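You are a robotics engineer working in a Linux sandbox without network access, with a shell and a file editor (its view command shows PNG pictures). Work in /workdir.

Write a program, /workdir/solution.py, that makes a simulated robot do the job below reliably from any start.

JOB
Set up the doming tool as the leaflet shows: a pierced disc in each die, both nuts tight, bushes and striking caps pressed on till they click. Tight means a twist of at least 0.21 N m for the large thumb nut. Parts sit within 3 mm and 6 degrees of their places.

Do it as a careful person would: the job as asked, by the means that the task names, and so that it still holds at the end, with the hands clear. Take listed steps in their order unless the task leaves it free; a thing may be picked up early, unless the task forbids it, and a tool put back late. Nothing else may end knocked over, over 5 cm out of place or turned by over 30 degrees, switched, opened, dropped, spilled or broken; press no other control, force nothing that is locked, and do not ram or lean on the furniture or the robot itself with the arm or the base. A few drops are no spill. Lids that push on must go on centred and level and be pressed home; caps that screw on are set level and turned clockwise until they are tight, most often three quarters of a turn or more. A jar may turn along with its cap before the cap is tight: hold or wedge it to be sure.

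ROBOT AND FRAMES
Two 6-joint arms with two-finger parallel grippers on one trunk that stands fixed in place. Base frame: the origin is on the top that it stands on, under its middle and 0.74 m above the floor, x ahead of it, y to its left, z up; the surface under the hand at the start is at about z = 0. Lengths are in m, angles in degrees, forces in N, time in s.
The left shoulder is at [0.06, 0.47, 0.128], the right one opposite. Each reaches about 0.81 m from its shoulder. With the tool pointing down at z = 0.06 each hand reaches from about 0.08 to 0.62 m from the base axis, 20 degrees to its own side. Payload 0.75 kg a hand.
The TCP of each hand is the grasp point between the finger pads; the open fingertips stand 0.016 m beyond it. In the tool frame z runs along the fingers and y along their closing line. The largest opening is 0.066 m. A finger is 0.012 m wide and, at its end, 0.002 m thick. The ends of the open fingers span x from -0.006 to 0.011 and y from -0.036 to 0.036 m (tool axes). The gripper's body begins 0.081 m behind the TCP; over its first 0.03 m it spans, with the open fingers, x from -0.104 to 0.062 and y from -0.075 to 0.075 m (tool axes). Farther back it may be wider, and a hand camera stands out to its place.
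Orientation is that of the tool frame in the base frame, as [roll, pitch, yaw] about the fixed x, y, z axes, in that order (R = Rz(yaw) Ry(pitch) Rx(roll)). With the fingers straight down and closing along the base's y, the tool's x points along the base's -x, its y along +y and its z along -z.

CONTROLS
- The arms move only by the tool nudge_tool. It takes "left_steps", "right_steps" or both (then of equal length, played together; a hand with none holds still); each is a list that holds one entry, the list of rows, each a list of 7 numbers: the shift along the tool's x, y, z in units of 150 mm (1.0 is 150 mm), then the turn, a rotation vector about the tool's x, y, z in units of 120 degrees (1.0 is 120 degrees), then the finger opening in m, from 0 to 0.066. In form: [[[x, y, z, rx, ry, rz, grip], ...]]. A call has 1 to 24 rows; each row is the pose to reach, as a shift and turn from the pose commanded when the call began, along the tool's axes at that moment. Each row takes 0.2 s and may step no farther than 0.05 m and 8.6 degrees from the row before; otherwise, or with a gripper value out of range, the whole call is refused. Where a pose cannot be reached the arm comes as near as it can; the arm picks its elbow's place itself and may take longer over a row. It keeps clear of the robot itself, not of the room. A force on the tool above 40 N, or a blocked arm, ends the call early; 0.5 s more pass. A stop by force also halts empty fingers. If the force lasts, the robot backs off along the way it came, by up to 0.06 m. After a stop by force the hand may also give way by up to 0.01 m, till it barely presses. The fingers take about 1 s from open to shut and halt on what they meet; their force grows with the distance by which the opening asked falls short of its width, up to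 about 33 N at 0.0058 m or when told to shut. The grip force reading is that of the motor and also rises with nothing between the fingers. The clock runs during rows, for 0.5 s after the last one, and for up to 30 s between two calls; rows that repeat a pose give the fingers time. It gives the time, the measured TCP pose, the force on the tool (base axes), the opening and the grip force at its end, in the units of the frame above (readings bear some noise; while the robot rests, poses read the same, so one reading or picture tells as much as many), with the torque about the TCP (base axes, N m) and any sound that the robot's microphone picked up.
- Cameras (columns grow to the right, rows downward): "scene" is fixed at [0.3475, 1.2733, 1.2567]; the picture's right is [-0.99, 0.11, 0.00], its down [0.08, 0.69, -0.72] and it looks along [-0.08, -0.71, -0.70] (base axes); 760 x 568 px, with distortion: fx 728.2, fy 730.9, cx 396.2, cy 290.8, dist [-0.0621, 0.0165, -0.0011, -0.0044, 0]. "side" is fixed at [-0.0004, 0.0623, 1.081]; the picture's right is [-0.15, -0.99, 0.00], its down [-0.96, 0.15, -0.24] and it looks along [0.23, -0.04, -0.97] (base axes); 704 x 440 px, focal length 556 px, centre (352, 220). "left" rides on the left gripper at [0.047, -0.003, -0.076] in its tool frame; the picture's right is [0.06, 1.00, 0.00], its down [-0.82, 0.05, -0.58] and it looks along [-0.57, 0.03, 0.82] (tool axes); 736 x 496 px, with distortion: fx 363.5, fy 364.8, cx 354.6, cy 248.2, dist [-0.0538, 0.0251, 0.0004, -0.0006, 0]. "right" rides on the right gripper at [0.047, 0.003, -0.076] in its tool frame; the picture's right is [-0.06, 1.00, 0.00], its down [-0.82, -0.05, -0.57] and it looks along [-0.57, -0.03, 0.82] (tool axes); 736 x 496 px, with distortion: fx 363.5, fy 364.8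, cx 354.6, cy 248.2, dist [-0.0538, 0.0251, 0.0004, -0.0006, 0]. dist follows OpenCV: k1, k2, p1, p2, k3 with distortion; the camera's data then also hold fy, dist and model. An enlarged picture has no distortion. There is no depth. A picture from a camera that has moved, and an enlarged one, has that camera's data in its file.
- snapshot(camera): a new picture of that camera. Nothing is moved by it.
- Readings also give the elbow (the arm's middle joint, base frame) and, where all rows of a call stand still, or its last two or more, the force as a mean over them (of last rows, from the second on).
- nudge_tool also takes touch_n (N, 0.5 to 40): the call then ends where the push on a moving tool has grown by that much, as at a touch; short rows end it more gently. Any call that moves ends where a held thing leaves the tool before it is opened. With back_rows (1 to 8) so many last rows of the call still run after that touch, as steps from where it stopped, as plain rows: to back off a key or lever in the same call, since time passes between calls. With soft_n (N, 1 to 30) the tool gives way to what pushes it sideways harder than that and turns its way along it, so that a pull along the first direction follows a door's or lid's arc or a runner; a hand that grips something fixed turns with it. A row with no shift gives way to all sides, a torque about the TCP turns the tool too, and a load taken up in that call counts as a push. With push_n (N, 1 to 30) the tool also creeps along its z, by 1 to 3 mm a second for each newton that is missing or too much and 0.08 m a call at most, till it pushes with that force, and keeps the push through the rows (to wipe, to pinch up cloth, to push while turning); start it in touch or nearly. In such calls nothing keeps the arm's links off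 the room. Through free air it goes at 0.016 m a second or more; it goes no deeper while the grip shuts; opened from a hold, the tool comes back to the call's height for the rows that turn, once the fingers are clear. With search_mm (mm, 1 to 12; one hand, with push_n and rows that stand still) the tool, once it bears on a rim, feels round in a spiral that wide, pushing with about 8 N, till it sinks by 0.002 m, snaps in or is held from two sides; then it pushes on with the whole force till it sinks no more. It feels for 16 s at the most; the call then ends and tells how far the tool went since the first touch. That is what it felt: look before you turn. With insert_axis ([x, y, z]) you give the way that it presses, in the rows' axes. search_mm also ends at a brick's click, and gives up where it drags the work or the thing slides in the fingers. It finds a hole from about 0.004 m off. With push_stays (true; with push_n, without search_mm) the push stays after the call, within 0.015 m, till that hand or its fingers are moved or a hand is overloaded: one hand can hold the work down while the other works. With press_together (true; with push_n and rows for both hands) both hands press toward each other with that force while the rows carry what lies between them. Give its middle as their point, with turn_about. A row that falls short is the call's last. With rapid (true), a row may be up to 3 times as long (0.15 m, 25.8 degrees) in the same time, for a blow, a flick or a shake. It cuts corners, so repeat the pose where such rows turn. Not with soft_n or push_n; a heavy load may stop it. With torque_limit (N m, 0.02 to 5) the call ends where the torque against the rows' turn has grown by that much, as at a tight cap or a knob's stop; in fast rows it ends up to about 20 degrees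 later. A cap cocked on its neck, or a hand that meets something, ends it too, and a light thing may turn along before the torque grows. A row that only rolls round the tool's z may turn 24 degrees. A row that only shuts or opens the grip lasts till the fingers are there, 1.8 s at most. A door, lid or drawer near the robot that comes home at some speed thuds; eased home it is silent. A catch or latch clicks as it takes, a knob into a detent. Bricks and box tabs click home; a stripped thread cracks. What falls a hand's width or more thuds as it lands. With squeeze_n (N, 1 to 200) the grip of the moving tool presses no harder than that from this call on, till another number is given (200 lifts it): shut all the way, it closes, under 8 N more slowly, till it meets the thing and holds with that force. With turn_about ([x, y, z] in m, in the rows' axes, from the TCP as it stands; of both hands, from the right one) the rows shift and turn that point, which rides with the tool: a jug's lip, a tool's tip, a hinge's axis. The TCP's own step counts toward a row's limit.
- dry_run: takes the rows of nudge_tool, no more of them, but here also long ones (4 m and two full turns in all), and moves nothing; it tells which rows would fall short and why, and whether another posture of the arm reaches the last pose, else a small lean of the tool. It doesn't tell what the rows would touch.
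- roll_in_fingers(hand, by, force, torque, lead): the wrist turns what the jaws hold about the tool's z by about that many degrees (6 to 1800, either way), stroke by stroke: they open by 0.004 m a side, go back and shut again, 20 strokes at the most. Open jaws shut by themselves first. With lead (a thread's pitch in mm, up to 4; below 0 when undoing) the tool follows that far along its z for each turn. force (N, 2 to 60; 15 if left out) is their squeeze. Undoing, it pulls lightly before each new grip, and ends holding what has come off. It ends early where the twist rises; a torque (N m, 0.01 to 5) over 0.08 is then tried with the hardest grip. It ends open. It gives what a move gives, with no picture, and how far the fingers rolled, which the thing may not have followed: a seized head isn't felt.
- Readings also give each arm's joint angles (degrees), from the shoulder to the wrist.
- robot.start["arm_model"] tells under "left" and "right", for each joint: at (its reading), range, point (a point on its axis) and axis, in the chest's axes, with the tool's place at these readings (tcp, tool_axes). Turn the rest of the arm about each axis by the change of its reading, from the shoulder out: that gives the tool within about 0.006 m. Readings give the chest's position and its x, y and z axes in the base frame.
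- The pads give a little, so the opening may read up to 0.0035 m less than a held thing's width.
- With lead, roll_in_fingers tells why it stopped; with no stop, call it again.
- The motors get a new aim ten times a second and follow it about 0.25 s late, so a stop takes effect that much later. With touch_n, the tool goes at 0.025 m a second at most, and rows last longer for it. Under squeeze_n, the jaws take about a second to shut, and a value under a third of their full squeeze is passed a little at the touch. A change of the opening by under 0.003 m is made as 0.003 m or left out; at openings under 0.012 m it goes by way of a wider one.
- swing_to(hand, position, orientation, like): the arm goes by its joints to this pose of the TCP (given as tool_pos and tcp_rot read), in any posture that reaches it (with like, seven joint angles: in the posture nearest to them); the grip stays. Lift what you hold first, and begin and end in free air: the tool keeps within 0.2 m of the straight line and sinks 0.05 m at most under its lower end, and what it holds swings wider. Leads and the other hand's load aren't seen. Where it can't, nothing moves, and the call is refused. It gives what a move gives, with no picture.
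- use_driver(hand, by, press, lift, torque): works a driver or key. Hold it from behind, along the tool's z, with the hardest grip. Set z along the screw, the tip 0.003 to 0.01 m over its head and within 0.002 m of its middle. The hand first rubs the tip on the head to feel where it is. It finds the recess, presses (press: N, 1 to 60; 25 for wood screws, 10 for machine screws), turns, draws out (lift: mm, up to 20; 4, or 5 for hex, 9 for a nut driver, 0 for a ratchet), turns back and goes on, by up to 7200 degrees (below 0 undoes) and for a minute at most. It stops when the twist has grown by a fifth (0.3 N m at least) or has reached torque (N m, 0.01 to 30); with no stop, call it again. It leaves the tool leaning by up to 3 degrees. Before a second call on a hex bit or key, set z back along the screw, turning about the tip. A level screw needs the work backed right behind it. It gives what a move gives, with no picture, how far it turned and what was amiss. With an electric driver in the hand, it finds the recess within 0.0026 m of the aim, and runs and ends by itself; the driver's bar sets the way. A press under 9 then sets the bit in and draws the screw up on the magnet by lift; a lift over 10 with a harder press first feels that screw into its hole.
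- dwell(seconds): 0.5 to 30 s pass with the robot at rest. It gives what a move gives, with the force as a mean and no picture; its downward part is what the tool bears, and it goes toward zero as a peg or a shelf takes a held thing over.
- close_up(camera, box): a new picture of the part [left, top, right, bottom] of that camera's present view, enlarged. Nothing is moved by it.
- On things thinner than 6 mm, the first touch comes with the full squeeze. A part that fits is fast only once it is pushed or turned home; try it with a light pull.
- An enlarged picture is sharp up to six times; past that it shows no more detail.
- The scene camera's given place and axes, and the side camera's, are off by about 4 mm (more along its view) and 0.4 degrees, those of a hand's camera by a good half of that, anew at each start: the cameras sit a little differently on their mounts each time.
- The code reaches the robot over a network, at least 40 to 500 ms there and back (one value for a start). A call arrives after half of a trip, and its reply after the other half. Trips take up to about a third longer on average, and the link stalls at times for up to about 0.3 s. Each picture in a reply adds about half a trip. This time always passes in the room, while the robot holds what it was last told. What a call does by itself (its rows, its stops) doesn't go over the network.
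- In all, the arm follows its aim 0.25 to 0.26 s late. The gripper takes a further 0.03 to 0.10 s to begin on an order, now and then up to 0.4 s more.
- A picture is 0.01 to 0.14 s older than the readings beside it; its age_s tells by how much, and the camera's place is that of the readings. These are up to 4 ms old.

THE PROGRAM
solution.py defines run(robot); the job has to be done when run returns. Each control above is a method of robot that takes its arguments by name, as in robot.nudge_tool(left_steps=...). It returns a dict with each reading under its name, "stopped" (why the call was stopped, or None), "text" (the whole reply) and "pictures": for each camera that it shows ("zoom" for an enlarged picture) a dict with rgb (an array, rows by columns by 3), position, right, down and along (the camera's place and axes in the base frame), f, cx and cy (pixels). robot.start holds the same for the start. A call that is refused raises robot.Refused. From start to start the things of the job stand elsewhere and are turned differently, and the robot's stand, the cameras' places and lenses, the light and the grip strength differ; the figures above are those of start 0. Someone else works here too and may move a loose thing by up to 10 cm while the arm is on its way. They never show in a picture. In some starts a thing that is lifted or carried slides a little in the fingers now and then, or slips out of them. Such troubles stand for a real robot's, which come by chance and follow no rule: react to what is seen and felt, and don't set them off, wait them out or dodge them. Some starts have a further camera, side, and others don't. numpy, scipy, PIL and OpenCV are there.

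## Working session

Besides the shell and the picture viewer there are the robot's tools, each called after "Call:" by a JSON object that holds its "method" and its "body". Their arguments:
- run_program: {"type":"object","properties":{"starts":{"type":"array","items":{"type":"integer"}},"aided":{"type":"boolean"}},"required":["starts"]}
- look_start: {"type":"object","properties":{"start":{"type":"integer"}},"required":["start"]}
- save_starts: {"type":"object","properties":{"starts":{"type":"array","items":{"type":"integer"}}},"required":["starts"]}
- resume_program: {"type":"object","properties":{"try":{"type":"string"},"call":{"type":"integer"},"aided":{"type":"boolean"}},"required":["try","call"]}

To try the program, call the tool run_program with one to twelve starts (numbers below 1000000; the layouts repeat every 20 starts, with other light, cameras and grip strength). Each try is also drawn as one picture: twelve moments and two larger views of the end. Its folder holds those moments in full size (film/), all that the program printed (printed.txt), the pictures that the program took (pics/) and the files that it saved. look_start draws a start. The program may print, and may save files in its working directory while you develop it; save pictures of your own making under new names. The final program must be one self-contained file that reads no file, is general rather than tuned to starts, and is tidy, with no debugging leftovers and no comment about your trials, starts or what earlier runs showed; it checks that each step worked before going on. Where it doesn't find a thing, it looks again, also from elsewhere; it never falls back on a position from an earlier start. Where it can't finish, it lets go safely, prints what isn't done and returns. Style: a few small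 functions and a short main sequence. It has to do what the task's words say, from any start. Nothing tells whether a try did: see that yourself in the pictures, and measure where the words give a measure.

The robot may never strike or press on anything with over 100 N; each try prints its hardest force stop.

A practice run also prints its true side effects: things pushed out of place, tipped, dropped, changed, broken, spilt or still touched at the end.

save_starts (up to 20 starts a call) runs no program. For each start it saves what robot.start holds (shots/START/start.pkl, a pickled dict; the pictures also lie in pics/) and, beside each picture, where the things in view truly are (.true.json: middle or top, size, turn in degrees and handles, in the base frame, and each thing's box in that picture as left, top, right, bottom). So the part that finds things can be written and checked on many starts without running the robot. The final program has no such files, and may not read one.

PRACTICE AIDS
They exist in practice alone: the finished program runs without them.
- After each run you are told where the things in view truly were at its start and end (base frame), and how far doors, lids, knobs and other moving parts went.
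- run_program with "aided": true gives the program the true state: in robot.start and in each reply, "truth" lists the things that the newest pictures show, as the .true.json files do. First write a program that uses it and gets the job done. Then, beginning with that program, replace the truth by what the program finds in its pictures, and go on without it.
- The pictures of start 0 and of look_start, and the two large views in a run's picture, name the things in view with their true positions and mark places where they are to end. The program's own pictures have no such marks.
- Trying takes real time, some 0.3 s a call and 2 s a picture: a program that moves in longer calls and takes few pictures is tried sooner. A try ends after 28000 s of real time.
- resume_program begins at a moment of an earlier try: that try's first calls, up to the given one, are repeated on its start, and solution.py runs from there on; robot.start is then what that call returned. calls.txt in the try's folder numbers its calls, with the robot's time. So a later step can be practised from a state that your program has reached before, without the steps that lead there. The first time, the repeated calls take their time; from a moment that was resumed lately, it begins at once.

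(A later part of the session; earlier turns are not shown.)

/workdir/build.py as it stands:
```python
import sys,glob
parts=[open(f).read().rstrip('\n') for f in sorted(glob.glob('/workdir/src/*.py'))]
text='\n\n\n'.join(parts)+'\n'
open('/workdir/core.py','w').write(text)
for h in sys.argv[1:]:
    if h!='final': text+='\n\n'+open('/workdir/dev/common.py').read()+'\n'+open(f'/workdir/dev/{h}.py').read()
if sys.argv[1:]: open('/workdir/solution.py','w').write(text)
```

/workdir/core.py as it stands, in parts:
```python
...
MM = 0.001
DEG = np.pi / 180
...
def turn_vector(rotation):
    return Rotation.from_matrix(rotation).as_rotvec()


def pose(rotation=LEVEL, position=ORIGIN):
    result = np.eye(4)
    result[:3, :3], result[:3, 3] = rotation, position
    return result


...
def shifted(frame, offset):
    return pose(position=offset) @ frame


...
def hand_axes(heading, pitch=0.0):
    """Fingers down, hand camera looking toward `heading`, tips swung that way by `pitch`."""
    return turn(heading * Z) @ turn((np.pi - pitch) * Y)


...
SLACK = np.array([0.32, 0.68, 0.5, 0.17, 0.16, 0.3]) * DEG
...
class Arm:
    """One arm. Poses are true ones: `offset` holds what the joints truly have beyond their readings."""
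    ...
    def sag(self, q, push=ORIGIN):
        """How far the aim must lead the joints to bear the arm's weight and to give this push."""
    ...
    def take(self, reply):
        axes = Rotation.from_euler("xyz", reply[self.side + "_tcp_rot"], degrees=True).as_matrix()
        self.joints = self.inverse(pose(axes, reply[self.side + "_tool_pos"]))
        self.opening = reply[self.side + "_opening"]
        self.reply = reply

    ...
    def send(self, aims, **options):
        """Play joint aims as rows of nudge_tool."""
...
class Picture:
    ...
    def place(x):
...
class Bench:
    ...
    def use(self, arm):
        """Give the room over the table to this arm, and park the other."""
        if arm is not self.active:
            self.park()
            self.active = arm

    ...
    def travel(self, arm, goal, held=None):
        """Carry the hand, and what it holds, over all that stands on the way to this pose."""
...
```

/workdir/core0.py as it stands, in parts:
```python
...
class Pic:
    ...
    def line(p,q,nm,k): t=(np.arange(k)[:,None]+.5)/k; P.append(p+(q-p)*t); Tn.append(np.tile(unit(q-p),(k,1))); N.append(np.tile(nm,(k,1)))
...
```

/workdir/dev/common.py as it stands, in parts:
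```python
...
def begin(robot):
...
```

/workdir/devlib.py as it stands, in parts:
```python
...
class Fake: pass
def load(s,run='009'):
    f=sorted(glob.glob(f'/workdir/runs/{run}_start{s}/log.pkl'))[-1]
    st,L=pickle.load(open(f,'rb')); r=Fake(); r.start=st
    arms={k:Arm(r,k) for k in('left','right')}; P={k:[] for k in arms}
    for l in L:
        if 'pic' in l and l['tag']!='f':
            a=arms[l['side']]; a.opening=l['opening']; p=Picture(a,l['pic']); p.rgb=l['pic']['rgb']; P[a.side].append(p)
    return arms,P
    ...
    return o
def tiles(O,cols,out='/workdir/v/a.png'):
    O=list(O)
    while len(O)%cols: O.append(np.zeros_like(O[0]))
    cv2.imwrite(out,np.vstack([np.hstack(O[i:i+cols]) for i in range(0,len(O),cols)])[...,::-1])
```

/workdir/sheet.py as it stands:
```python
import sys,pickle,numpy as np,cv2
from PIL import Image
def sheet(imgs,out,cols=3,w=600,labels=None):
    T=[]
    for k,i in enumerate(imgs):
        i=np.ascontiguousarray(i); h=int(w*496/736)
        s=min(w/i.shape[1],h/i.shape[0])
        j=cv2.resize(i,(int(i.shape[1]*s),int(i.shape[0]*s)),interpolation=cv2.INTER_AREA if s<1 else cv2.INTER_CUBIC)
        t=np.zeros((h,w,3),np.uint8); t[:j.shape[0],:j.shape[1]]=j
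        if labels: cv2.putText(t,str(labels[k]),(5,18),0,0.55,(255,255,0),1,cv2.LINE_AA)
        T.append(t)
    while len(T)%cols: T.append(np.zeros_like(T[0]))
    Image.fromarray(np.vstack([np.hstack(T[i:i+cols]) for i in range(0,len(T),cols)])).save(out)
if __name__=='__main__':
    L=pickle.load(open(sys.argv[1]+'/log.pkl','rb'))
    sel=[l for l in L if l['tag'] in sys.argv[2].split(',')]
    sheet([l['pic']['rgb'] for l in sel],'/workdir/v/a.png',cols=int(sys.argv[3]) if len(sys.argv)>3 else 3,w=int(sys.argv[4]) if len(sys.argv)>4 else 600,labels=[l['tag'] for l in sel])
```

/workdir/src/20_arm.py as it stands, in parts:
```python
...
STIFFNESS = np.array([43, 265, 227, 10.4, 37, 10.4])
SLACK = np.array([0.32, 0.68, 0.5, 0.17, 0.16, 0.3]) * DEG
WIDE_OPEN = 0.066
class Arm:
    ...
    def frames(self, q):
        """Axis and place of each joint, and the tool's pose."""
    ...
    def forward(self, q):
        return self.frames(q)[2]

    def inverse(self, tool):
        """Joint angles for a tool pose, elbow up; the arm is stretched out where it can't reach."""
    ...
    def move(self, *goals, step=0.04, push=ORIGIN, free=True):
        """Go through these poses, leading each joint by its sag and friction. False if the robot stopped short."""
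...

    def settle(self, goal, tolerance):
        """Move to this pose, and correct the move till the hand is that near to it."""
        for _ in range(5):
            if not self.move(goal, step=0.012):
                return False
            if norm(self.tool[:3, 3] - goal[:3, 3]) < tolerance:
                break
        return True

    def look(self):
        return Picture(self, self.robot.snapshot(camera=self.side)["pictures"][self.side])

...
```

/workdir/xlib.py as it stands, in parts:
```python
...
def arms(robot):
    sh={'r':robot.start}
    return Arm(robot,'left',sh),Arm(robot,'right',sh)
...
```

```bash
cd /workdir; head -48 runs/010_start0/printed.txt; ls runs/010_start0/*.jpg | xargs -n1 basename | tr '\n' ' '; cat > m.py <<'E'
import sys,glob,cv2,numpy as np
# m.py run pattern... : montage of overlays
run=sys.argv[1]; F=[]
for p in sys.argv[2:]:
    if not p.startswith('-'): F+=sorted(glob.glob(f'/workdir/runs/{run}/o*{p}*.jpg'))
w=int(([a[2:] for a in sys.argv if a.startswith('-w')] or [736])[0]); cols=int(([a[2:] for a in sys.argv if a.startswith('-c')] or [2])[0]); z='-z' in sys.argv
O=[]
for f in F:
    o=cv2.imread(f)
    if z: o=o[:640,256:1216]
    o=cv2.resize(o,(w,w*o.shape[0]//o.shape[1]),interpolation=cv2.INTER_AREA); cv2.putText(o,f.split('/')[-1][1:-4],(5,16),0,0.55,(0,255,255),1,cv2.LINE_AA); O.append(o)
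while len(O)%cols: O.append(np.zeros_like(O[0]))
cv2.imwrite('/workdir/v/a.png',np.vstack([np.hstack(O[i:i+cols]) for i in range(0,len(O),cols)]))
E
python3 m.py 010_start0 $(ls runs/010_start0/*.jpg | xargs -n1 basename | cut -c2-5 | sed -n '1p;3p;4p;9p;11p;12p;19p;23p;24p') -c3 -w560
```

```text
[('pla', [330.0, -368.0, 25.0]), ('sle', [356.0, 176.0, 30.0]), ('sle', [257.0, 183.0, 31.0]), ('bus', [338.0, -283.0, 19.0]), ('bus', [332.0, -203.0, 20.0]), ('cap', [232.0, -182.0, 18.0]), ('cap', [235.0, -258.0, 17.0]), ('nut', [244.0, 324.0, 16.0]), ('nut', [404.0, 148.0, 7.0]), ('die', [431.0, 226.0, 23.0]), ('die', [432.0, 330.0, 23.0]), ('pun', [426.0, -291.0, 45.0]), ('pun', [407.0, -110.0, 17.0]), ('dis', [352.0, 279.0, 25.0]), ('dis', [352.0, 353.0, 24.0]), ('was', [286.0, 249.0, 22.0]), ('was', [287.0, 364.0, 21.0])]
== checkpoint 31 survey 04:14:52
  34   82s l die pick [ 0.1 -0.  -0.4][-0.2  1.2  1. ] 1.27
  40   89s l die grip open 55.4 force 33.0 [ 2.  -3.3 25.3
  43   94s l die hand [ 3.7 -0.  25.4] [ -0.1  -0.4 -57.3] 0.59
  43   94s l bolster assembly [-0.2  0.2 -0.3][-0.   0.  -0.1] 0.76
  48   99s l die settled [-0.9 -0.3  1.9][-0.2  0.3  0.1] [-7.8 12.  -6.2] 55.4
  49   99s l die hand [ 3.8  0.3 25.1] [ -0.2  -0.6 -57.3] 0.63
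  49   99s l bolster assembly [-0.1  0.1  0.1][-0.  0.  0.] 0.76
  54  105s l die settled [-1.  -0.8 -0.8][-0.2  0.2  0. ] [ 1.2 -3.  -9.2] 55.4
  55  106s l die lower [0.2 0.2 0.2][-0.2  0.  -0. ] [-3.   2.7 -2.4] 55.4
  56  107s l die lower [ 0.4 -0.   0.5][-0.1  0.1  0.4] [-0.5  2.5  0.6] 55.4
  57  108s l die lower [ 0.5 -0.3  3.3][-0.2  0.   0.1] [ 5.9 -8.3  6.5] 55.4
  61  112s l bolster assembly [-0.1  0.   0.1][ 0.3  0.2 -0. ] 0.78
  61  112s l die check [-0.1 -0.   0.1][0.1 0.4 0.3] 1.31
== checkpoint 61 die 04:15:28
  63  116s l die pick [ 1.   0.  -0.3][-0.4  0.4  0.1] 1.20
  66  120s l die grip open 55.4 force 32.8 [ 1.4 -1.  25. 
  69  126s l die hand [ 6.3 -0.3 24. ] [-10.5   1.1 -56.3] 0.60
  69  126s l bolster assembly [0.1 0.2 0. ][ 0.1 -0.  -0.1] 0.63
  74  132s l die settled [0.5 0.1 2.2][ 0.  -0.1  0.1] [-6.  10.9 -8.3] 55.4
  75  132s l die hand [ 5.4 -0.4 23.5] [-10.1   1.  -56.4] 0.61
  75  132s l bolster assembly [-0.  -0.1  0.1][-0.1 -0.  -0. ] 0.69
  80  137s l die settled [ 1.1 -1.3  1.6][-0.2 -0.2  0. ] [-2.4  5.6 -9.4] 55.0
  81  138s l die lower [-0.  -1.3  0.5][-0.3  0.   0.4] [-4.4  9.2 -3.4] 55.0
  82  139s l die lower [ 0.7 -0.9  1.1][-0.2 -0.   0.2] [-6.2  7.  -0.6] 55.0
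  83  140s l die lower [ 0.7 -0.9  4.1][-0.2 -0.   0.2] [-3.2  5.6  3. ] 55.0
  87  144s l bolster assembly [0.2 0.4 0.2][ 0.1  0.  -0.1] 0.68
  87  144s l die check [ 0.2 -0.1  0.4][-0.2  0.2  0.1] 1.13
== checkpoint 87 die 04:15:55
  89  148s l disc pick [-0.  -1.1  0.3][-1.6  1.1  0.1] 1.03
  94  155s l disc grip open 40.2 force 5.1 [ 2.8 -2.1 12.9
  97  160s l disc hand [ 3.4 -0.1 12.8] [  0.3   1.1 -57.3] 0.56
  97  160s l bolster assembly [-0.3 -0.4 -0.3][-0.1  0.2  0.3] 0.67
 102  165s l disc settled [-0.3  1.  -0.6][0.2 0.  0.2] [-1.7  0.8 -4.2] 40.2
 103  165s l disc hand [ 2.3  0.  16.5] [  1.8   1.  -57.3] 0.61
 103  165s l bolster assembly [ 0.2 -0.1 -0.1][-0.1  0.1  0.1] 0.67
 108  171s l disc settled [ 0.5 -0.5  1.6][0.1 0.1 0.3] [ 1.6 -1.6 -2.3] 40.2
 109  172s l disc lower [-0.1  0.3 -2.3][ 0.   0.1 -0.2] [  8.3 -12.2  -1.2] 40.2
 110  173s l disc lower [-0.   0.   0.4][-0.1 -0.1 -0.2] [-1.5  3.9  4.1] 39.8
 114  176s l bolster assembly [-0.4  0.1  0.3][ 0.2 -0.4  0.2] 0.67
 114  176s l disc check [-0.3  0.1  0.9][ 0.5 -0.9 -0.1] 1.12
== checkpoint 114 disc 04:16:19
 116  180s l disc pick [ 0.8  1.1 -1. ][-0.3  0.9  0. ] 1.29
 119  185s l disc grip open 40.6 force 5.1 [ 4.9 -0.1 11.9
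 122  192s l disc hand [ 3.   0.3 11. ] [ 13.    0.2 -55.8] 0.56
 122  192s l bolster assembly [-0.3  0.5 -1.1][-0.1  0.1 -0. ] 0.61
 124  194s l disc settled [ 0.4  0.  -0.2][0.2 0.1 0. ] [  9.6 -15.9   0.2] 40.6
o0034_pickdie.jpg o0043_handdie.jpg o0049_handdie.jpg o0061_assembly.jpg o0063_pickdie.jpg o0069_handdie.jpg o0075_handdie.jpg o0087_assembly.jpg o0089_pickdisc.jpg o0097_handdisc.jpg o0103_handdisc.jpg o0114_assembly.jpg o0116_pickdisc.jpg o0122_handdisc.jpg o0125_handdisc.jpg o0136_assembly.jpg o0139_picksleeve.jpg o0145_handsleeve.jpg o0151_handsleeve.jpg o0164_assembly.jpg o0166_picksleeve.jpg o0174_handsleeve.jpg o0180_handsleeve.jpg o0193_assembly.jpg 
```

View /workdir/v/a.png

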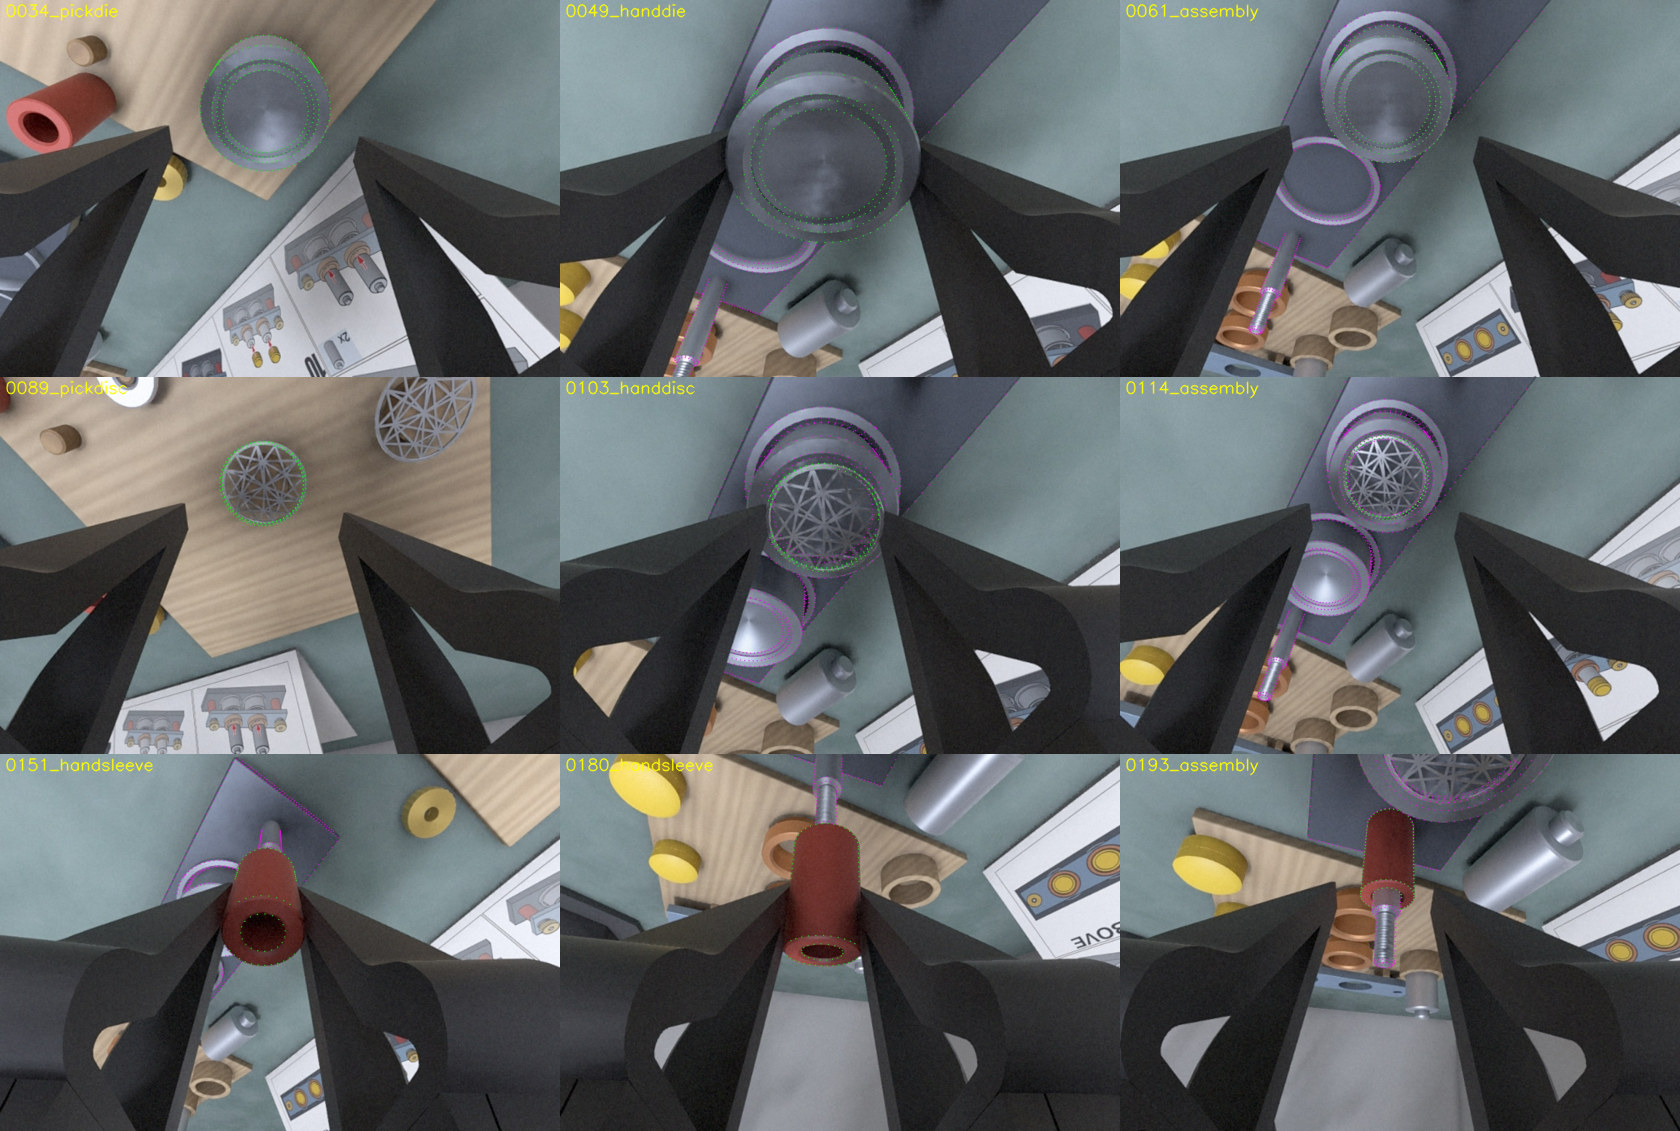

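```bash
cd /workdir && cat > dev/e2.py <<'E'
def run(robot):
    b=begin(robot); rng=np.random.default_rng(0); L=[]
    for arm,G in ((b.arms[0],pose(hand_axes(-70*DEG,10*DEG),[0.32,-0.02,0.17])),(b.arms[0],pose(hand_axes(-20*DEG,0),[0.3,0.3,0.12])),(b.arms[1],pose(hand_axes(30*DEG,0),[0.3,-0.1,0.17]))):
        b.use(arm); b.travel(arm,G); a0=arm.aim.copy(); cur=np.zeros(6); rec=[(arm.aim.copy(),arm.joints.copy(),arm.sag(arm.joints),0)]
        d=np.sign(rng.normal(size=6))
        for k in range(60):
            d=np.where(abs(cur)>2.2*SLACK,-np.sign(cur),d); cur=cur+d*SLACK*rng.uniform(0.1,0.9,6)
            hold=1+(k%10==9)*8
            arm.send([a0+cur]*(1+k%2)); rec.append((arm.aim.copy(),arm.joints.copy(),arm.sag(arm.joints),0))
            if k%10==9: arm.send([a0+cur]*8); rec.append((arm.aim.copy(),arm.joints.copy(),arm.sag(arm.joints),1))
        L.append(rec)
    pickle.dump(L,open('log.pkl','wb'))
E
echo '{"try":"010_start0","call":193}' > dev/resume.json; python3 build.py e2; tail -3 runs/010_start0/calls.txt
```

```text
191 279.4 s nudge_tool
192 281.0 s nudge_tool
193 281.1 s snapshot
```

Call:
{"method": "resume_program", "body": {"try": "010_start0", "call": 193}}

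```text
start 0: the program ran to its end; ended at 501 s after 202 calls; force stops 0; side effects: none; picture: runs/011_start0/film.png
truly, at the start (base frame, m): die bolster middle [0.328, -0.013, 0.046], turned -89.0 degrees; guide plate middle [0.333, -0.365, 0.026], turned -5.0 degrees; cup die middle [0.43, 0.332, 0.024], turned -90.0 degrees; pierced disc middle [0.35, 0.355, 0.024], turned -90.0 degrees; post sleeve middle [0.355, 0.178, 0.03], turned 39.0 degrees; thick washer middle [0.285, 0.365, 0.021], turned -90.0 degrees; doming punch middle [0.409, -0.11, 0.018], turned 175.0 degrees; cup die middle [0.43, 0.228, 0.024], turned -90.0 degrees; pierced disc middle [0.35, 0.28, 0.024], turned -90.0 degrees; post sleeve middle [0.257, 0.184, 0.03], turned 41.0 degrees; thick washer middle [0.285, 0.25, 0.021], turned -90.0 degrees; doming punch middle [0.429, -0.288, 0.044], turned -95.0 degrees; large thumb nut middle [0.243, 0.325, 0.017], turned -90.0 degrees; guide bush middle [0.334, -0.2, 0.02], turned -140.0 degrees; striking cap middle [0.235, -0.18, 0.019], turned 144.0 degrees; large thumb nut middle [0.404, 0.151, 0.008], turned 11.0 degrees
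truly, at the end (base frame, m): die bolster middle [0.328, -0.013, 0.046], turned -89.0 degrees; guide plate middle [0.333, -0.365, 0.026], turned -5.0 degrees; cup die middle [0.329, -0.05, 0.033], turned -120.0 degrees; pierced disc middle [0.329, -0.05, 0.046], turned -15.0 degrees; post sleeve middle [0.327, 0.084, 0.039], turned 25.0 degrees; thick washer middle [0.285, 0.365, 0.021], turned -90.0 degrees; doming punch middle [0.409, -0.11, 0.018], turned 175.0 degrees; cup die middle [0.327, 0.022, 0.033], turned -90.0 degrees; pierced disc middle [0.326, 0.022, 0.046], turned -117.0 degrees; post sleeve middle [0.33, -0.111, 0.039], turned 55.0 degrees; thick washer middle [0.285, 0.25, 0.021], turned -90.0 degrees; doming punch middle [0.429, -0.288, 0.044], turned -95.0 degrees; large thumb nut middle [0.243, 0.325, 0.017], turned -90.0 degrees; guide bush middle [0.334, -0.2, 0.02], turned -140.0 degrees; striking cap middle [0.235, -0.18, 0.019], turned 144.0 degrees; large thumb nut middle [0.404, 0.151, 0.008], turned 11.0 degrees
```

```bash
cd /workdir; cat > x1.py <<'E'
from devlib import *
L=pickle.load(open('runs/011_start0/log.pkl','rb')); O=[]
for rec in L:
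    A=np.array([r[0] for r in rec]); Q=np.array([r[1] for r in rec]); S=np.array([r[2] for r in rec]); H=np.array([r[3] for r in rec])
    print('creep',abs(Q[H==1]-Q[np.flatnonzero(H)-1]).mean(0)/DEG*100)
    for j in range(6):
        o=np.full((260,260,3),255,np.uint8); a=(A[:,j]-S[:,j]-Q[0,j])/SLACK[j]; q=(Q[:,j]-Q[0,j])/SLACK[j]; a-=a.mean(); q-=q.mean()
        P=np.c_[130+a*36,130-q*36].astype(np.int32)
        for d in(-36,36): cv2.line(o,(d,260),(260+d,0),(255,150,150),1)
        cv2.polylines(o,[P],False,(150,150,150),1,cv2.LINE_AA)
        for p in P: cv2.circle(o,tuple(p.tolist()),2,(0,0,200),-1)
        O.append(o)
tiles(O,6)
E
python3 x1.py
```

```text
creep [ 1.9   5.15 10.06  1.04  5.72  3.18]
creep [2.34 3.71 8.63 0.47 6.76 4.09]
creep [2.37 3.93 7.35 5.23 5.74 5.54]
```

View /workdir/v/a.png

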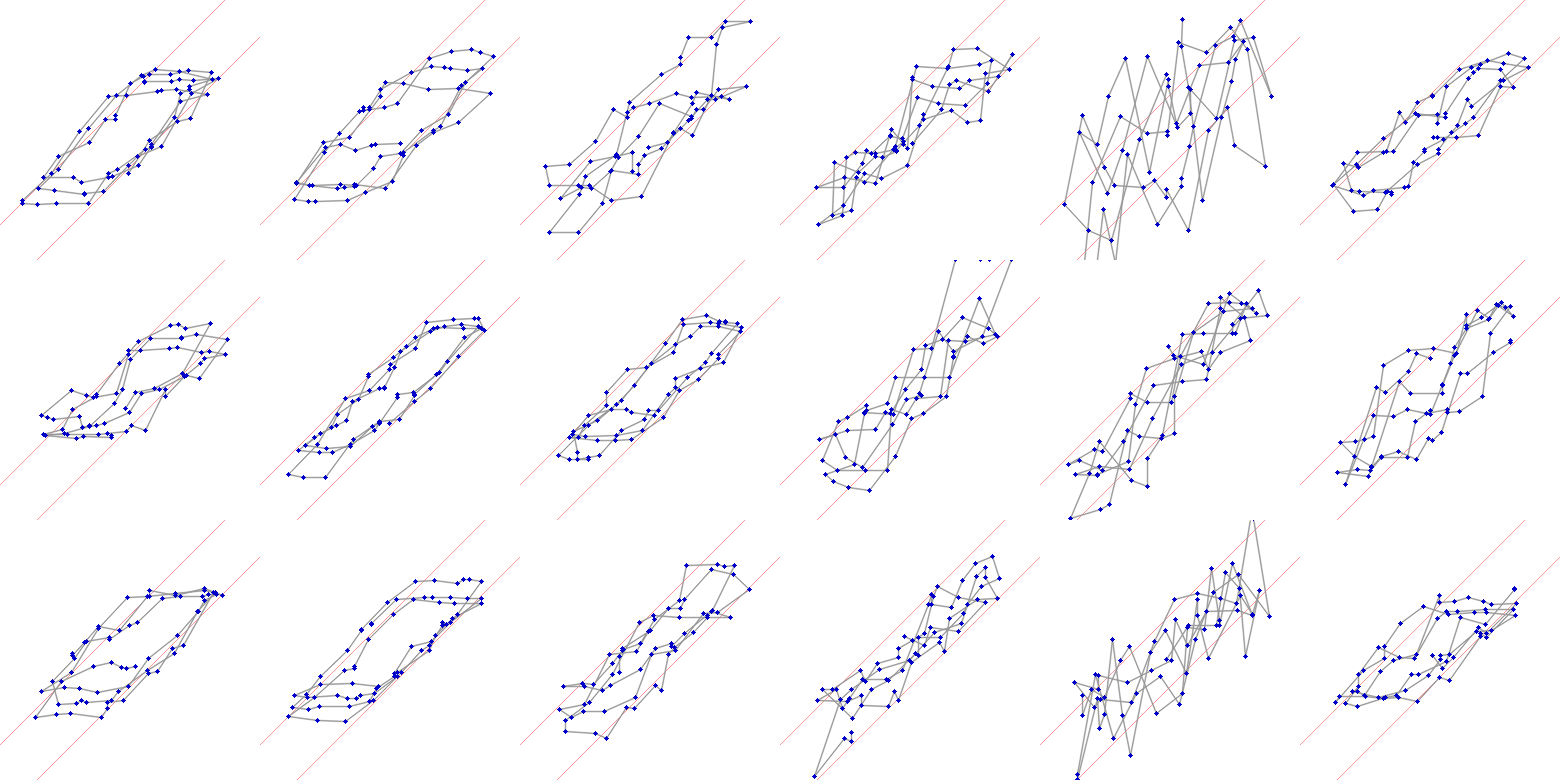

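```bash
cd /workdir && python3 - <<'E'
s=open('src/20_arm.py').read()
a=s.index("    def settle(self"); b=s.index("    def look(self)")
s=s[:a]+'''    def creep(self, place, free=True):
        """A small move of the TCP: up or down with the arm, but sideways with the wrist, which has less friction."""
        q = self.inverse(shifted(self.tool, (place - self.tool[:3, 3]) * Z))
        axes, places, tool = self.frames(q)
        levers = np.cross(axes, tool[:3, 3] - places)[3:5, :2]
        q[3:5] += np.linalg.solve(levers @ levers.T + 1e-4 * np.eye(2), levers @ (place - tool[:3, 3])[:2])
        return self.move(self.forward(q), step=0.004, free=free)

    def settle(self, place, tolerance=0.4 * MM):
        """Creep down to this place, and go on correcting till the TCP is that near to it."""
        for _ in range(4):
            self.creep(np.r_[place[:2], min(place[2], self.tool[2, 3])])
            error = self.tool[:3, 3] - place
            if norm(error[:2]) < tolerance and error[2] < 2 * tolerance:
                break

'''+s[b:]
s=s.replace("SLACK = np.array([0.32, 0.68, 0.5, 0.17, 0.16, 0.3]) * DEG","SLACK = np.array([0.32, 0.6, 0.4, 0.11, 0.1, 0.26]) * DEG")
open('src/20_arm.py','w').write(s)
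E
cat > dev/e2.py <<'E'
def run(robot):
    b=begin(robot); rng=np.random.default_rng(0); L=[]
    for arm,h,p,c in ((b.arms[0],-70,10,[0.32,-0.02,0.14]),(b.arms[0],-70,30,[0.32,-0.1,0.14]),(b.arms[0],-20,0,[0.3,0.3,0.1]),(b.arms[1],30,0,[0.3,-0.1,0.14])):
        b.use(arm)
        for k in range(4):
            G=pose(hand_axes((h+rng.normal()*8)*DEG,p*DEG),c+rng.normal(size=3)*[.02,.02,0])
            arm.move(shifted(G,0.03*Z+rng.normal(size=3)*[.03,.03,0])); arm.move(shifted(G,0.03*Z),shifted(G,0.012*Z)); line='%s'%((arm.tool[:3,3]-G[:3,3]-0.012*Z)/MM)
            G=shifted(G,rng.normal(size=3)*[.001,.001,0]); arm.move(shifted(G,0.006*Z),step=0.012); line+='%s'%((arm.tool[:3,3]-G[:3,3]-0.006*Z)/MM)
            for z in 2,2,2,-4,-12:
                P=G[:3,3]+z*MM*Z; arm.creep(np.r_[P[:2],min(P[2],arm.tool[2,3])]); line+=' %s'%((arm.tool[:3,3]-P)/MM)
            print(line,'%.1f'%(norm(turn_vector(G[:3,:3]@arm.tool[:3,:3].T))/DEG))
E
python3 build.py e2
```

```text
(no output)
```

Call:
{"method": "resume_program", "body": {"try": "010_start0", "call": 193}}

```text
start 0: the program ran to its end; ended at 439 s after 129 calls; force stops 0; side effects: none; picture: runs/012_start0/film.png
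truly, at the start (base frame, m): die bolster middle [0.328, -0.013, 0.046], turned -89.0 degrees; guide plate middle [0.333, -0.365, 0.026], turned -5.0 degrees; cup die middle [0.43, 0.332, 0.024], turned -90.0 degrees; pierced disc middle [0.35, 0.355, 0.024], turned -90.0 degrees; post sleeve middle [0.355, 0.178, 0.03], turned 39.0 degrees; thick washer middle [0.285, 0.365, 0.021], turned -90.0 degrees; doming punch middle [0.409, -0.11, 0.018], turned 175.0 degrees; cup die middle [0.43, 0.228, 0.024], turned -90.0 degrees; pierced disc middle [0.35, 0.28, 0.024], turned -90.0 degrees; post sleeve middle [0.257, 0.184, 0.03], turned 41.0 degrees; thick washer middle [0.285, 0.25, 0.021], turned -90.0 degrees; doming punch middle [0.429, -0.288, 0.044], turned -95.0 degrees; large thumb nut middle [0.243, 0.325, 0.017], turned -90.0 degrees; guide bush middle [0.334, -0.2, 0.02], turned -140.0 degrees; striking cap middle [0.235, -0.18, 0.019], turned 144.0 degrees; large thumb nut middle [0.404, 0.151, 0.008], turned 11.0 degrees
truly, at the end (base frame, m): die bolster middle [0.328, -0.013, 0.046], turned -89.0 degrees; guide plate middle [0.333, -0.365, 0.026], turned -5.0 degrees; cup die middle [0.329, -0.05, 0.033], turned -120.0 degrees; pierced disc middle [0.329, -0.05, 0.046], turned -15.0 degrees; post sleeve middle [0.327, 0.084, 0.039], turned 25.0 degrees; doming punch middle [0.409, -0.11, 0.018], turned 175.0 degrees; cup die middle [0.327, 0.022, 0.033], turned -90.0 degrees; pierced disc middle [0.326, 0.022, 0.046], turned -117.0 degrees; post sleeve middle [0.33, -0.111, 0.039], turned 55.0 degrees; doming punch middle [0.429, -0.288, 0.044], turned -95.0 degrees; large thumb nut middle [0.243, 0.325, 0.017], turned -90.0 degrees; guide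 bush middle [0.334, -0.2, 0.02], turned -140.0 degrees; striking cap middle [0.235, -0.18, 0.019], turned 144.0 degrees; large thumb nut middle [0.404, 0.151, 0.008], turned 11.0 degrees; guide bush middle [0.341, -0.28, 0.02], turned -95.0 degrees; striking cap middle [0.239, -0.256, 0.019], turned -3.0 degrees
[-0.5  1.7 11.9][-0.2 -1.   2.4] [ 0.5 -0.8 -0.1] [-0.6  1.7 -2.9] [ 0.3  0.1 -3.2] [-0.7  1.  -2.8] [ 0.9 -0.8 -0.5] 0.2
[ 5.8  3.4 -3.6][-6.3 -2.1 -0.4] [-0.2 -1.   3.2] [-0.5  0.4 -1.3] [-0.3  0.3  0. ] [ 0.6 -1.2 -2.7] [ 0.1  0.5 -0.2] 2.2
[-3.2 -3.9 -4.6][ 2.9  2.2 -0.7] [ 0.6 -0.3  3.5] [-1.1  0.2 -0.3] [-0.1 -0.  -0.3] [ 0.3 -0.1  0.3] [-0.   0.2 -0.4] 1.2
[1.3 0.5 7.6][ 0.2 -0.2 -7.2] [-0.7  0.4 -5.9] [-0.6  1.1 -7.2] [-0.4  0.4 -6.8] [ 0.9 -0.7 -0.7] [ 0.7 -1.3  0.8] 0.7
[  0.5  -1.3 -11. ][ 0.6  0.4 -3.5] [0.7 0.4 0.7] [-0.5 -0.1  1.3] [-0.6 -0.3  1.6] [ 1.6 -1.5  2.2] [ 0.2 -0.2 -3.5] 0.9
[2.8 3.2 2.2][-2.3 -0.5 -1. ] [ 0.1 -0.3  0.8] [-0.2 -0.2 -1.3] [-0.5  0.8 -4.3] [-0.9  1.8 -2.5] [-0.  -0.5 -0.6] 1.5
[-3.4 -2.2 -1.8][2.1 1.6 0.6] [-0.7 -0.5  0.4] [ 0.1  0.3 -0.2] [ 1.2  0.7 -0.4] [-0.1 -0.   2.4] [-0.2 -0.2  2.5] 1.3
[ -0.9  -2.6 -13.4][ 0.5 -0.5 -4.5] [-0.1  0.4 -1.4] [-0.3  0.8 -1.4] [ 0.1  0.3 -0.9] [-0.8  1.2  0.9] [ 0.  -0.4  3.8] 0.2
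[-0.4 -0.6 -1.1][0.4 0.2 0. ] [ 0.3  0.4 -0. ] [-0.3  0.4 -0.8] [-0.4  0.4 -0.9] [ 1.3 -1.   0.5] [-1.3  0.9 -0. ] 0.7
[-1.9 -1.3  0.8][1.2 0.6 0.1] [ 0.7 -0.1  0.4] [-0.3  0.7 -0.5] [-0.5  0.4 -1.1] [ 0.5 -0.4  0.6] [ 0.8 -0.6  0.6] 1.2
[0.6 0.3 0.5][-0.3  0.4 -0.1] [ 0.  -0.7  0.8] [-0.4  0.1 -0.3] [-0.5  0.2 -0.6] [ 0.9 -0.7 -0.3] [-0.8  0.3 -0.2] 0.2
[ 0.6 -0.4 -0.3][ 0.8  0.5 -1.1] [-0.2  0.1 -1.2] [-0.3  0.2 -1.3] [-0.3  0.3 -2.8] [ 0.6 -0.3 -1.7] [ 0.1  0.1 -1.2] 1.1
[1.  0.9 0.9][ 0.2 -0.7 -1. ] [0.8 0.1 0.8] [ 0.  -0.4 -0.9] [ 0.  -0.6 -1.1] [0.3 0.1 0.8] [-0.7 -0.6 -0.6] 0.6
[ 2.6 -0.4 -5.9][-1.   0.3  5.3] [-1.1  0.2  2.2] [ 0.4 -0.3 -2.4] [-1.2 -0.1 -2.9] [-1.  -0.4  1.1] [ 1.4 -0.  -0.9] 1.6
[-0.8  0.6  0.9][ 0.8  0.1 -0.5] [ 0.7  0.3 -1. ] [-0.9 -1.3 -3.2] [-0.7 -1.1 -3.6] [ 0.1  0.3 -2.1] [ 0.3 -0.5 -0.4] 0.4
[ 0.  -0.9  1. ][ 0.1 -0.1 -0.6] [-0.2 -0.1 -0.5] [-0.6 -0.4 -1.2] [ 0.1  0.5 -2.2] [-0.7 -0.8 -1.6] [0.  0.3 1.2] 0.3
```

```bash
cd /workdir && cat > dev/e2.py <<'E'
def run(robot):
    b=begin(robot); rng=np.random.default_rng(0); L=[]
    for arm,h,p,c in ((b.arms[0],-70,10,[0.32,-0.02,0.15]),(b.arms[0],-70,30,[0.32,-0.1,0.15]),(b.arms[0],-40,0,[0.3,0.12,0.12]),(b.arms[0],-20,0,[0.3,0.33,0.12]),(b.arms[1],30,0,[0.3,-0.1,0.15]),(b.arms[1],0,0,[0.3,-0.33,0.15])):
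        b.use(arm); G0=pose(hand_axes(h*DEG,p*DEG),c); b.travel(arm,G0)
        A=arm.forward(arm.aim); arm.take(arm.robot.swing_to(hand=arm.side,position=A[:3,3].tolist(),orientation=Rotation.from_matrix(A[:3,:3]).as_euler('xyz',degrees=True).tolist()))
        for k in range(36):
            if k%4==0: G=pose(hand_axes((h+rng.normal()*8)*DEG,p*DEG),c+rng.uniform(-1,1,size=3)*[.025,.025,0]+0.025*Z); step=0.04
            else: G=shifted(G,-rng.choice([3,6,12])*MM*Z+rng.normal(size=3)*[.001,.001,0]); step=rng.choice([0.002,0.004,0.012])
            a0,q0=arm.aim.copy(),arm.joints.copy(); q1=arm.inverse(G); q1=q1+arm.sag(q1); n=int(norm(arm.forward(q1)[:3,3]-arm.forward(a0)[:3,3])/step)+1
            rows=list(np.linspace(a0,q1,n+1)[1:])+[q1]; arm.send(rows)
            L.append(dict(side=arm.side,a0=a0,q0=q0,a1=q1,q1=arm.joints.copy(),n=n,sag=arm.sag(arm.joints),j=np.array(arm.reply[arm.side+'_joint angles']),t=arm.reply['t']))
    pickle.dump(L,open('log.pkl','wb'))
E
python3 build.py e2
```

```text
(no output)
```

Call:
{"method": "resume_program", "body": {"try": "010_start0", "call": 193}}

```text
start 0: the program ran to its end; ended at 588 s after 229 calls; force stops 0; side effects: none; picture: runs/013_start0/film.png
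truly, at the start (base frame, m): die bolster middle [0.328, -0.013, 0.046], turned -89.0 degrees; guide plate middle [0.333, -0.365, 0.026], turned -5.0 degrees; cup die middle [0.43, 0.332, 0.024], turned -90.0 degrees; pierced disc middle [0.35, 0.355, 0.024], turned -90.0 degrees; post sleeve middle [0.355, 0.178, 0.03], turned 39.0 degrees; thick washer middle [0.285, 0.365, 0.021], turned -90.0 degrees; doming punch middle [0.409, -0.11, 0.018], turned 175.0 degrees; cup die middle [0.43, 0.228, 0.024], turned -90.0 degrees; pierced disc middle [0.35, 0.28, 0.024], turned -90.0 degrees; post sleeve middle [0.257, 0.184, 0.03], turned 41.0 degrees; thick washer middle [0.285, 0.25, 0.021], turned -90.0 degrees; doming punch middle [0.429, -0.288, 0.044], turned -95.0 degrees; large thumb nut middle [0.243, 0.325, 0.017], turned -90.0 degrees; guide bush middle [0.334, -0.2, 0.02], turned -140.0 degrees; striking cap middle [0.235, -0.18, 0.019], turned 144.0 degrees; large thumb nut middle [0.404, 0.151, 0.008], turned 11.0 degrees
truly, at the end (base frame, m): die bolster middle [0.328, -0.013, 0.046], turned -89.0 degrees; guide plate middle [0.333, -0.365, 0.026], turned -5.0 degrees; cup die middle [0.329, -0.05, 0.033], turned -120.0 degrees; pierced disc middle [0.329, -0.05, 0.046], turned -15.0 degrees; post sleeve middle [0.327, 0.084, 0.039], turned 25.0 degrees; doming punch middle [0.409, -0.11, 0.018], turned 175.0 degrees; cup die middle [0.327, 0.022, 0.033], turned -90.0 degrees; pierced disc middle [0.326, 0.022, 0.046], turned -117.0 degrees; post sleeve middle [0.33, -0.111, 0.039], turned 55.0 degrees; doming punch middle [0.429, -0.288, 0.044], turned -95.0 degrees; large thumb nut middle [0.243, 0.325, 0.017], turned -90.0 degrees; guide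 bush middle [0.334, -0.2, 0.02], turned -140.0 degrees; striking cap middle [0.235, -0.18, 0.019], turned 144.0 degrees; large thumb nut middle [0.404, 0.151, 0.008], turned 11.0 degrees; guide bush middle [0.341, -0.28, 0.02], turned -95.0 degrees; striking cap middle [0.239, -0.256, 0.019], turned -3.0 degrees
```

```bash
cd /workdir && cat > x1.py <<'E'
from devlib import *
L=pickle.load(open('runs/013_start0/log.pkl','rb')); O=[]
for g in range(6):
    R=L[36*g:36*g+36]; print('sag',np.mean([r['sag'] for r in R],0)/DEG)
    for j in range(6):
        o=np.full((200,260,3),255,np.uint8)
        cv2.line(o,(130,0),(130,200),(0,0,0)); cv2.line(o,(0,100),(260,100),(0,0,0))
        for d in(-1,1): cv2.line(o,(0,100+int(d*35)),(260,100+int(d*35)),(255,150,150),1)
        for k,r in enumerate(R):
            dq=(r['q1']-r['q0'])[j]/DEG; res=(r['a1']-r['q1']-r['sag'])[j]/DEG
            cv2.circle(o,(int(130+35*np.arcsinh(dq/0.3)),int(100-70*res)),3,(200,0,0) if k%4==0 else (0,0,200),-1)
        O.append(o)
tiles(O,6)
E
python3 x1.py
```

```text
sag [ 0.   -1.24 -0.65 -0.04 -0.08  0.  ]
sag [ 0.   -1.26 -0.68 -0.1  -0.24  0.  ]
sag [ 0.   -0.93 -0.63 -0.   -0.   -0.  ]
sag [ 0.   -0.52 -0.61 -0.   -0.    0.  ]
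sag [ 0.   -0.98 -0.64  0.   -0.    0.  ]
sag [ 0.   -0.52 -0.63 -0.   -0.   -0.  ]
```

View /workdir/v/a.png

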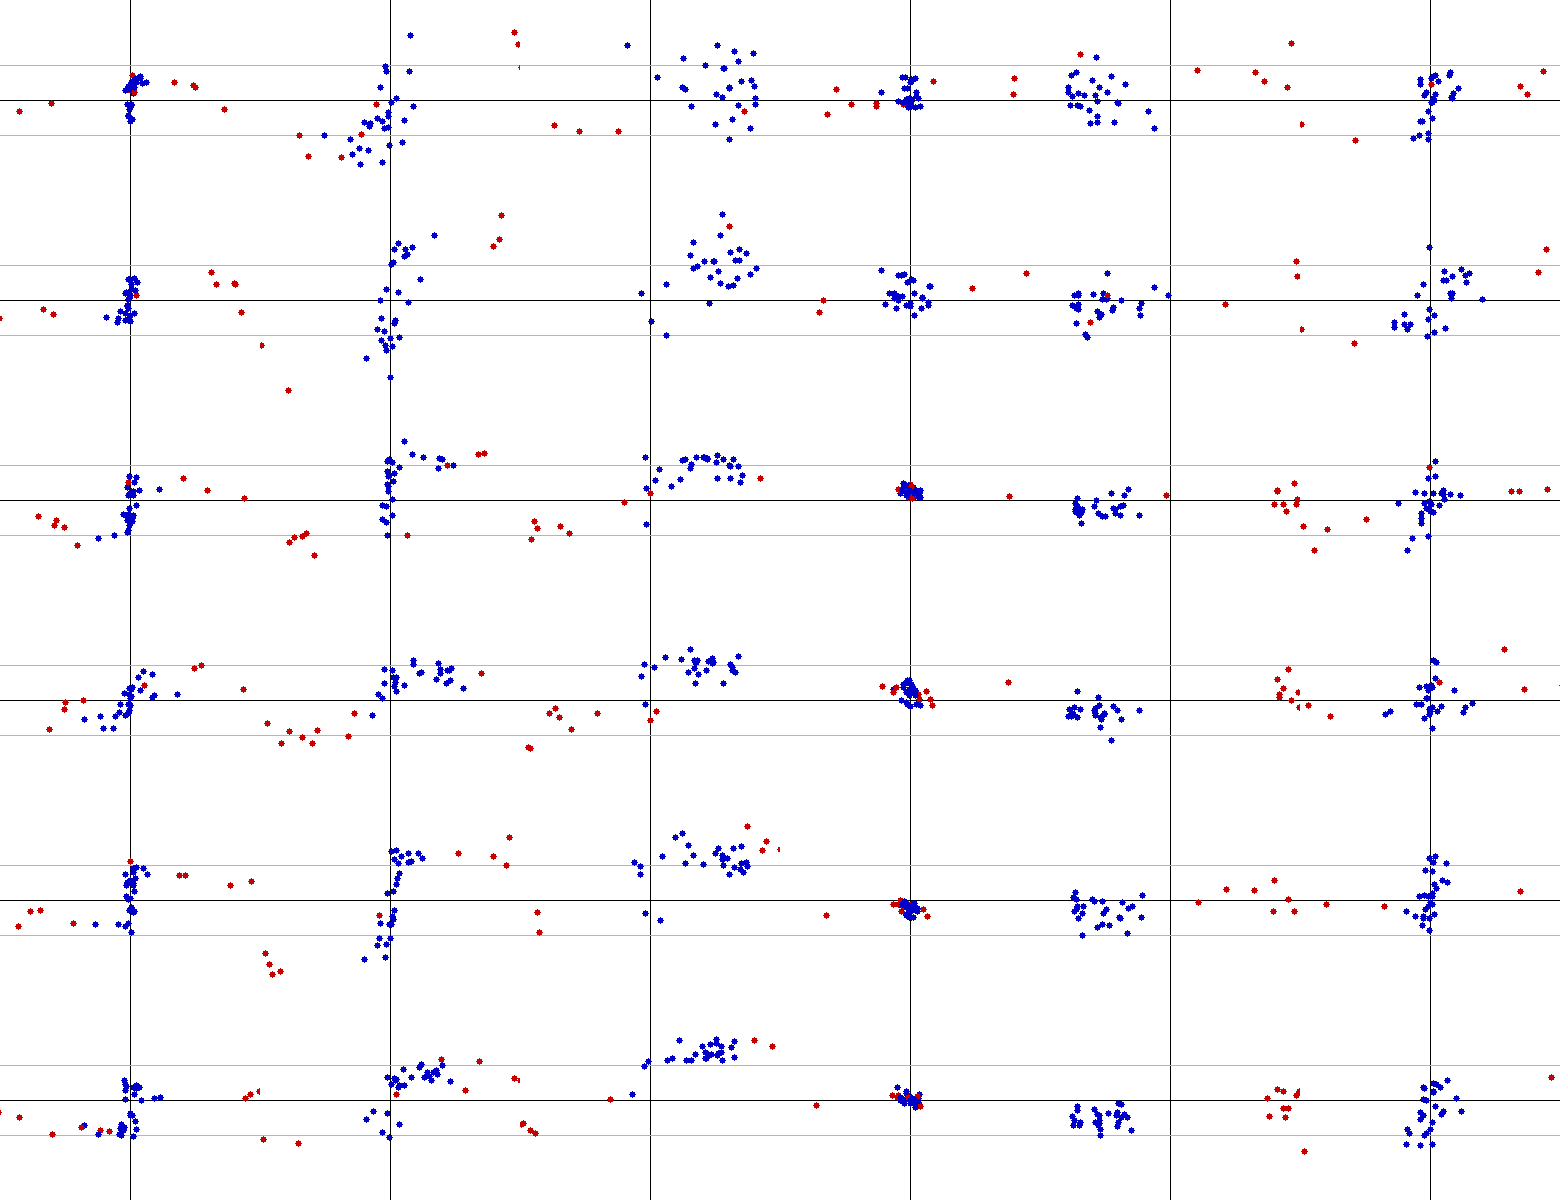

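```bash
cd /workdir && cat > x2.py <<'E'
from devlib import *
from scipy.optimize import least_squares
L=pickle.load(open('runs/013_start0/log.pkl','rb'))
r=Fake(); r.start=pickle.load(open('shots/0/start.pkl','rb')); A={k:Arm(r,k) for k in('left','right')}
print(np.array([np.r_[l['j'],l['q1']/DEG] for l in L[:6]]))
for l in L:
    a=A[l['side']]; ax,pl,t=a.frames(l['q1']); l['J']=np.cross(ax,t[:3,3]-pl).T
def pred(x,l):
    sag=l['sag']*[1,x[6],x[7],1,x[8],1]; sl=abs(x[:6])*DEG+abs(sag)*[0,x[9],0,0,0,0]
    return np.clip(l['q0'],l['a1']-sag-sl,l['a1']-sag+sl)
def res(x): return np.array([np.r_[l['J']@(pred(x,l)-l['q1'])/MM,(pred(x,l)-l['q1'])/DEG] for l in L]).ravel()
x=least_squares(res,[.32,.2,.45,.1,.1,.26,1,.85,1,.5],loss='soft_l1').x; print(x)
R=res(x).reshape(6,9,4,9)
for g in range(6): print(g,'fast',R[g,:,0,:3].mean(0),R[g,:,0,:3].std(0),'slow',R[g,:,1:,:3].mean((0,1)),R[g,:,1:,:3].std((0,1)),R[g,:,1:,3:].std((0,1)))
E
python3 x2.py
```

```text
[[ 63.7   39.6    0.    39.8    1.2   90.4   -5.5  -63.66  39.68  39.5   -1.19  90.59   5.44]
 [ 63.7   39.6    0.    40.     1.2   89.8   -5.5  -63.65  39.65  39.83  -1.23  89.88   5.46]
 [ 63.7   39.6    0.    41.7    1.2   88.4   -5.4  -63.66  39.71  41.5   -1.18  88.46   5.38]
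 [ 63.7   39.6    0.    42.8    1.2   87.3   -5.4  -63.66  39.63  42.76  -1.16  87.27   5.31]
 [ 61.4   39.3    0.    42.6    2.3   88.9  -12.5  -61.4   39.35  42.45  -2.36  88.98  12.47]
 [ 61.4   39.3    0.    42.8    2.3   88.4  -12.7  -61.39  39.24  42.78  -2.38  88.37  12.69]]
[0.31 0.12 0.47 0.18 0.15 0.36 1.05 0.91 1.   0.51]
0 fast [ 0.1  -0.31  0.58] [1.57 0.78 1.97] slow [ 0.21 -0.33  1.17] [0.3  0.45 1.7 ] [0.03 0.14 0.36 0.08 0.24 0.1 ]
1 fast [-0.22  0.19 -0.16] [1.74 0.96 0.8 ] slow [0.12 0.24 0.25] [0.35 0.38 1.63] [0.03 0.1  0.25 0.11 0.18 0.14]
2 fast [-0.27 -0.72 -0.21] [0.8  0.65 0.69] slow [-0.21 -0.22  0.07] [0.44 0.49 0.52] [0.07 0.06 0.11 0.05 0.11 0.14]
3 fast [0.19 0.33 0.03] [0.53 0.63 0.64] slow [ 0.22 -0.12  0.08] [0.53 0.37 0.44] [0.09 0.1  0.11 0.05 0.12 0.15]
4 fast [-0.49 -0.11 -0.14] [1.11 0.62 0.91] slow [-0.16 -0.24 -0.28] [0.42 0.42 0.78] [0.07 0.06 0.14 0.04 0.16 0.09]
5 fast [ 0.26 -0.44 -0.42] [0.47 0.62 0.75] slow [-0.05 -0.48 -0.68] [0.41 0.41 0.45] [0.09 0.07 0.1  0.05 0.11 0.12]
```

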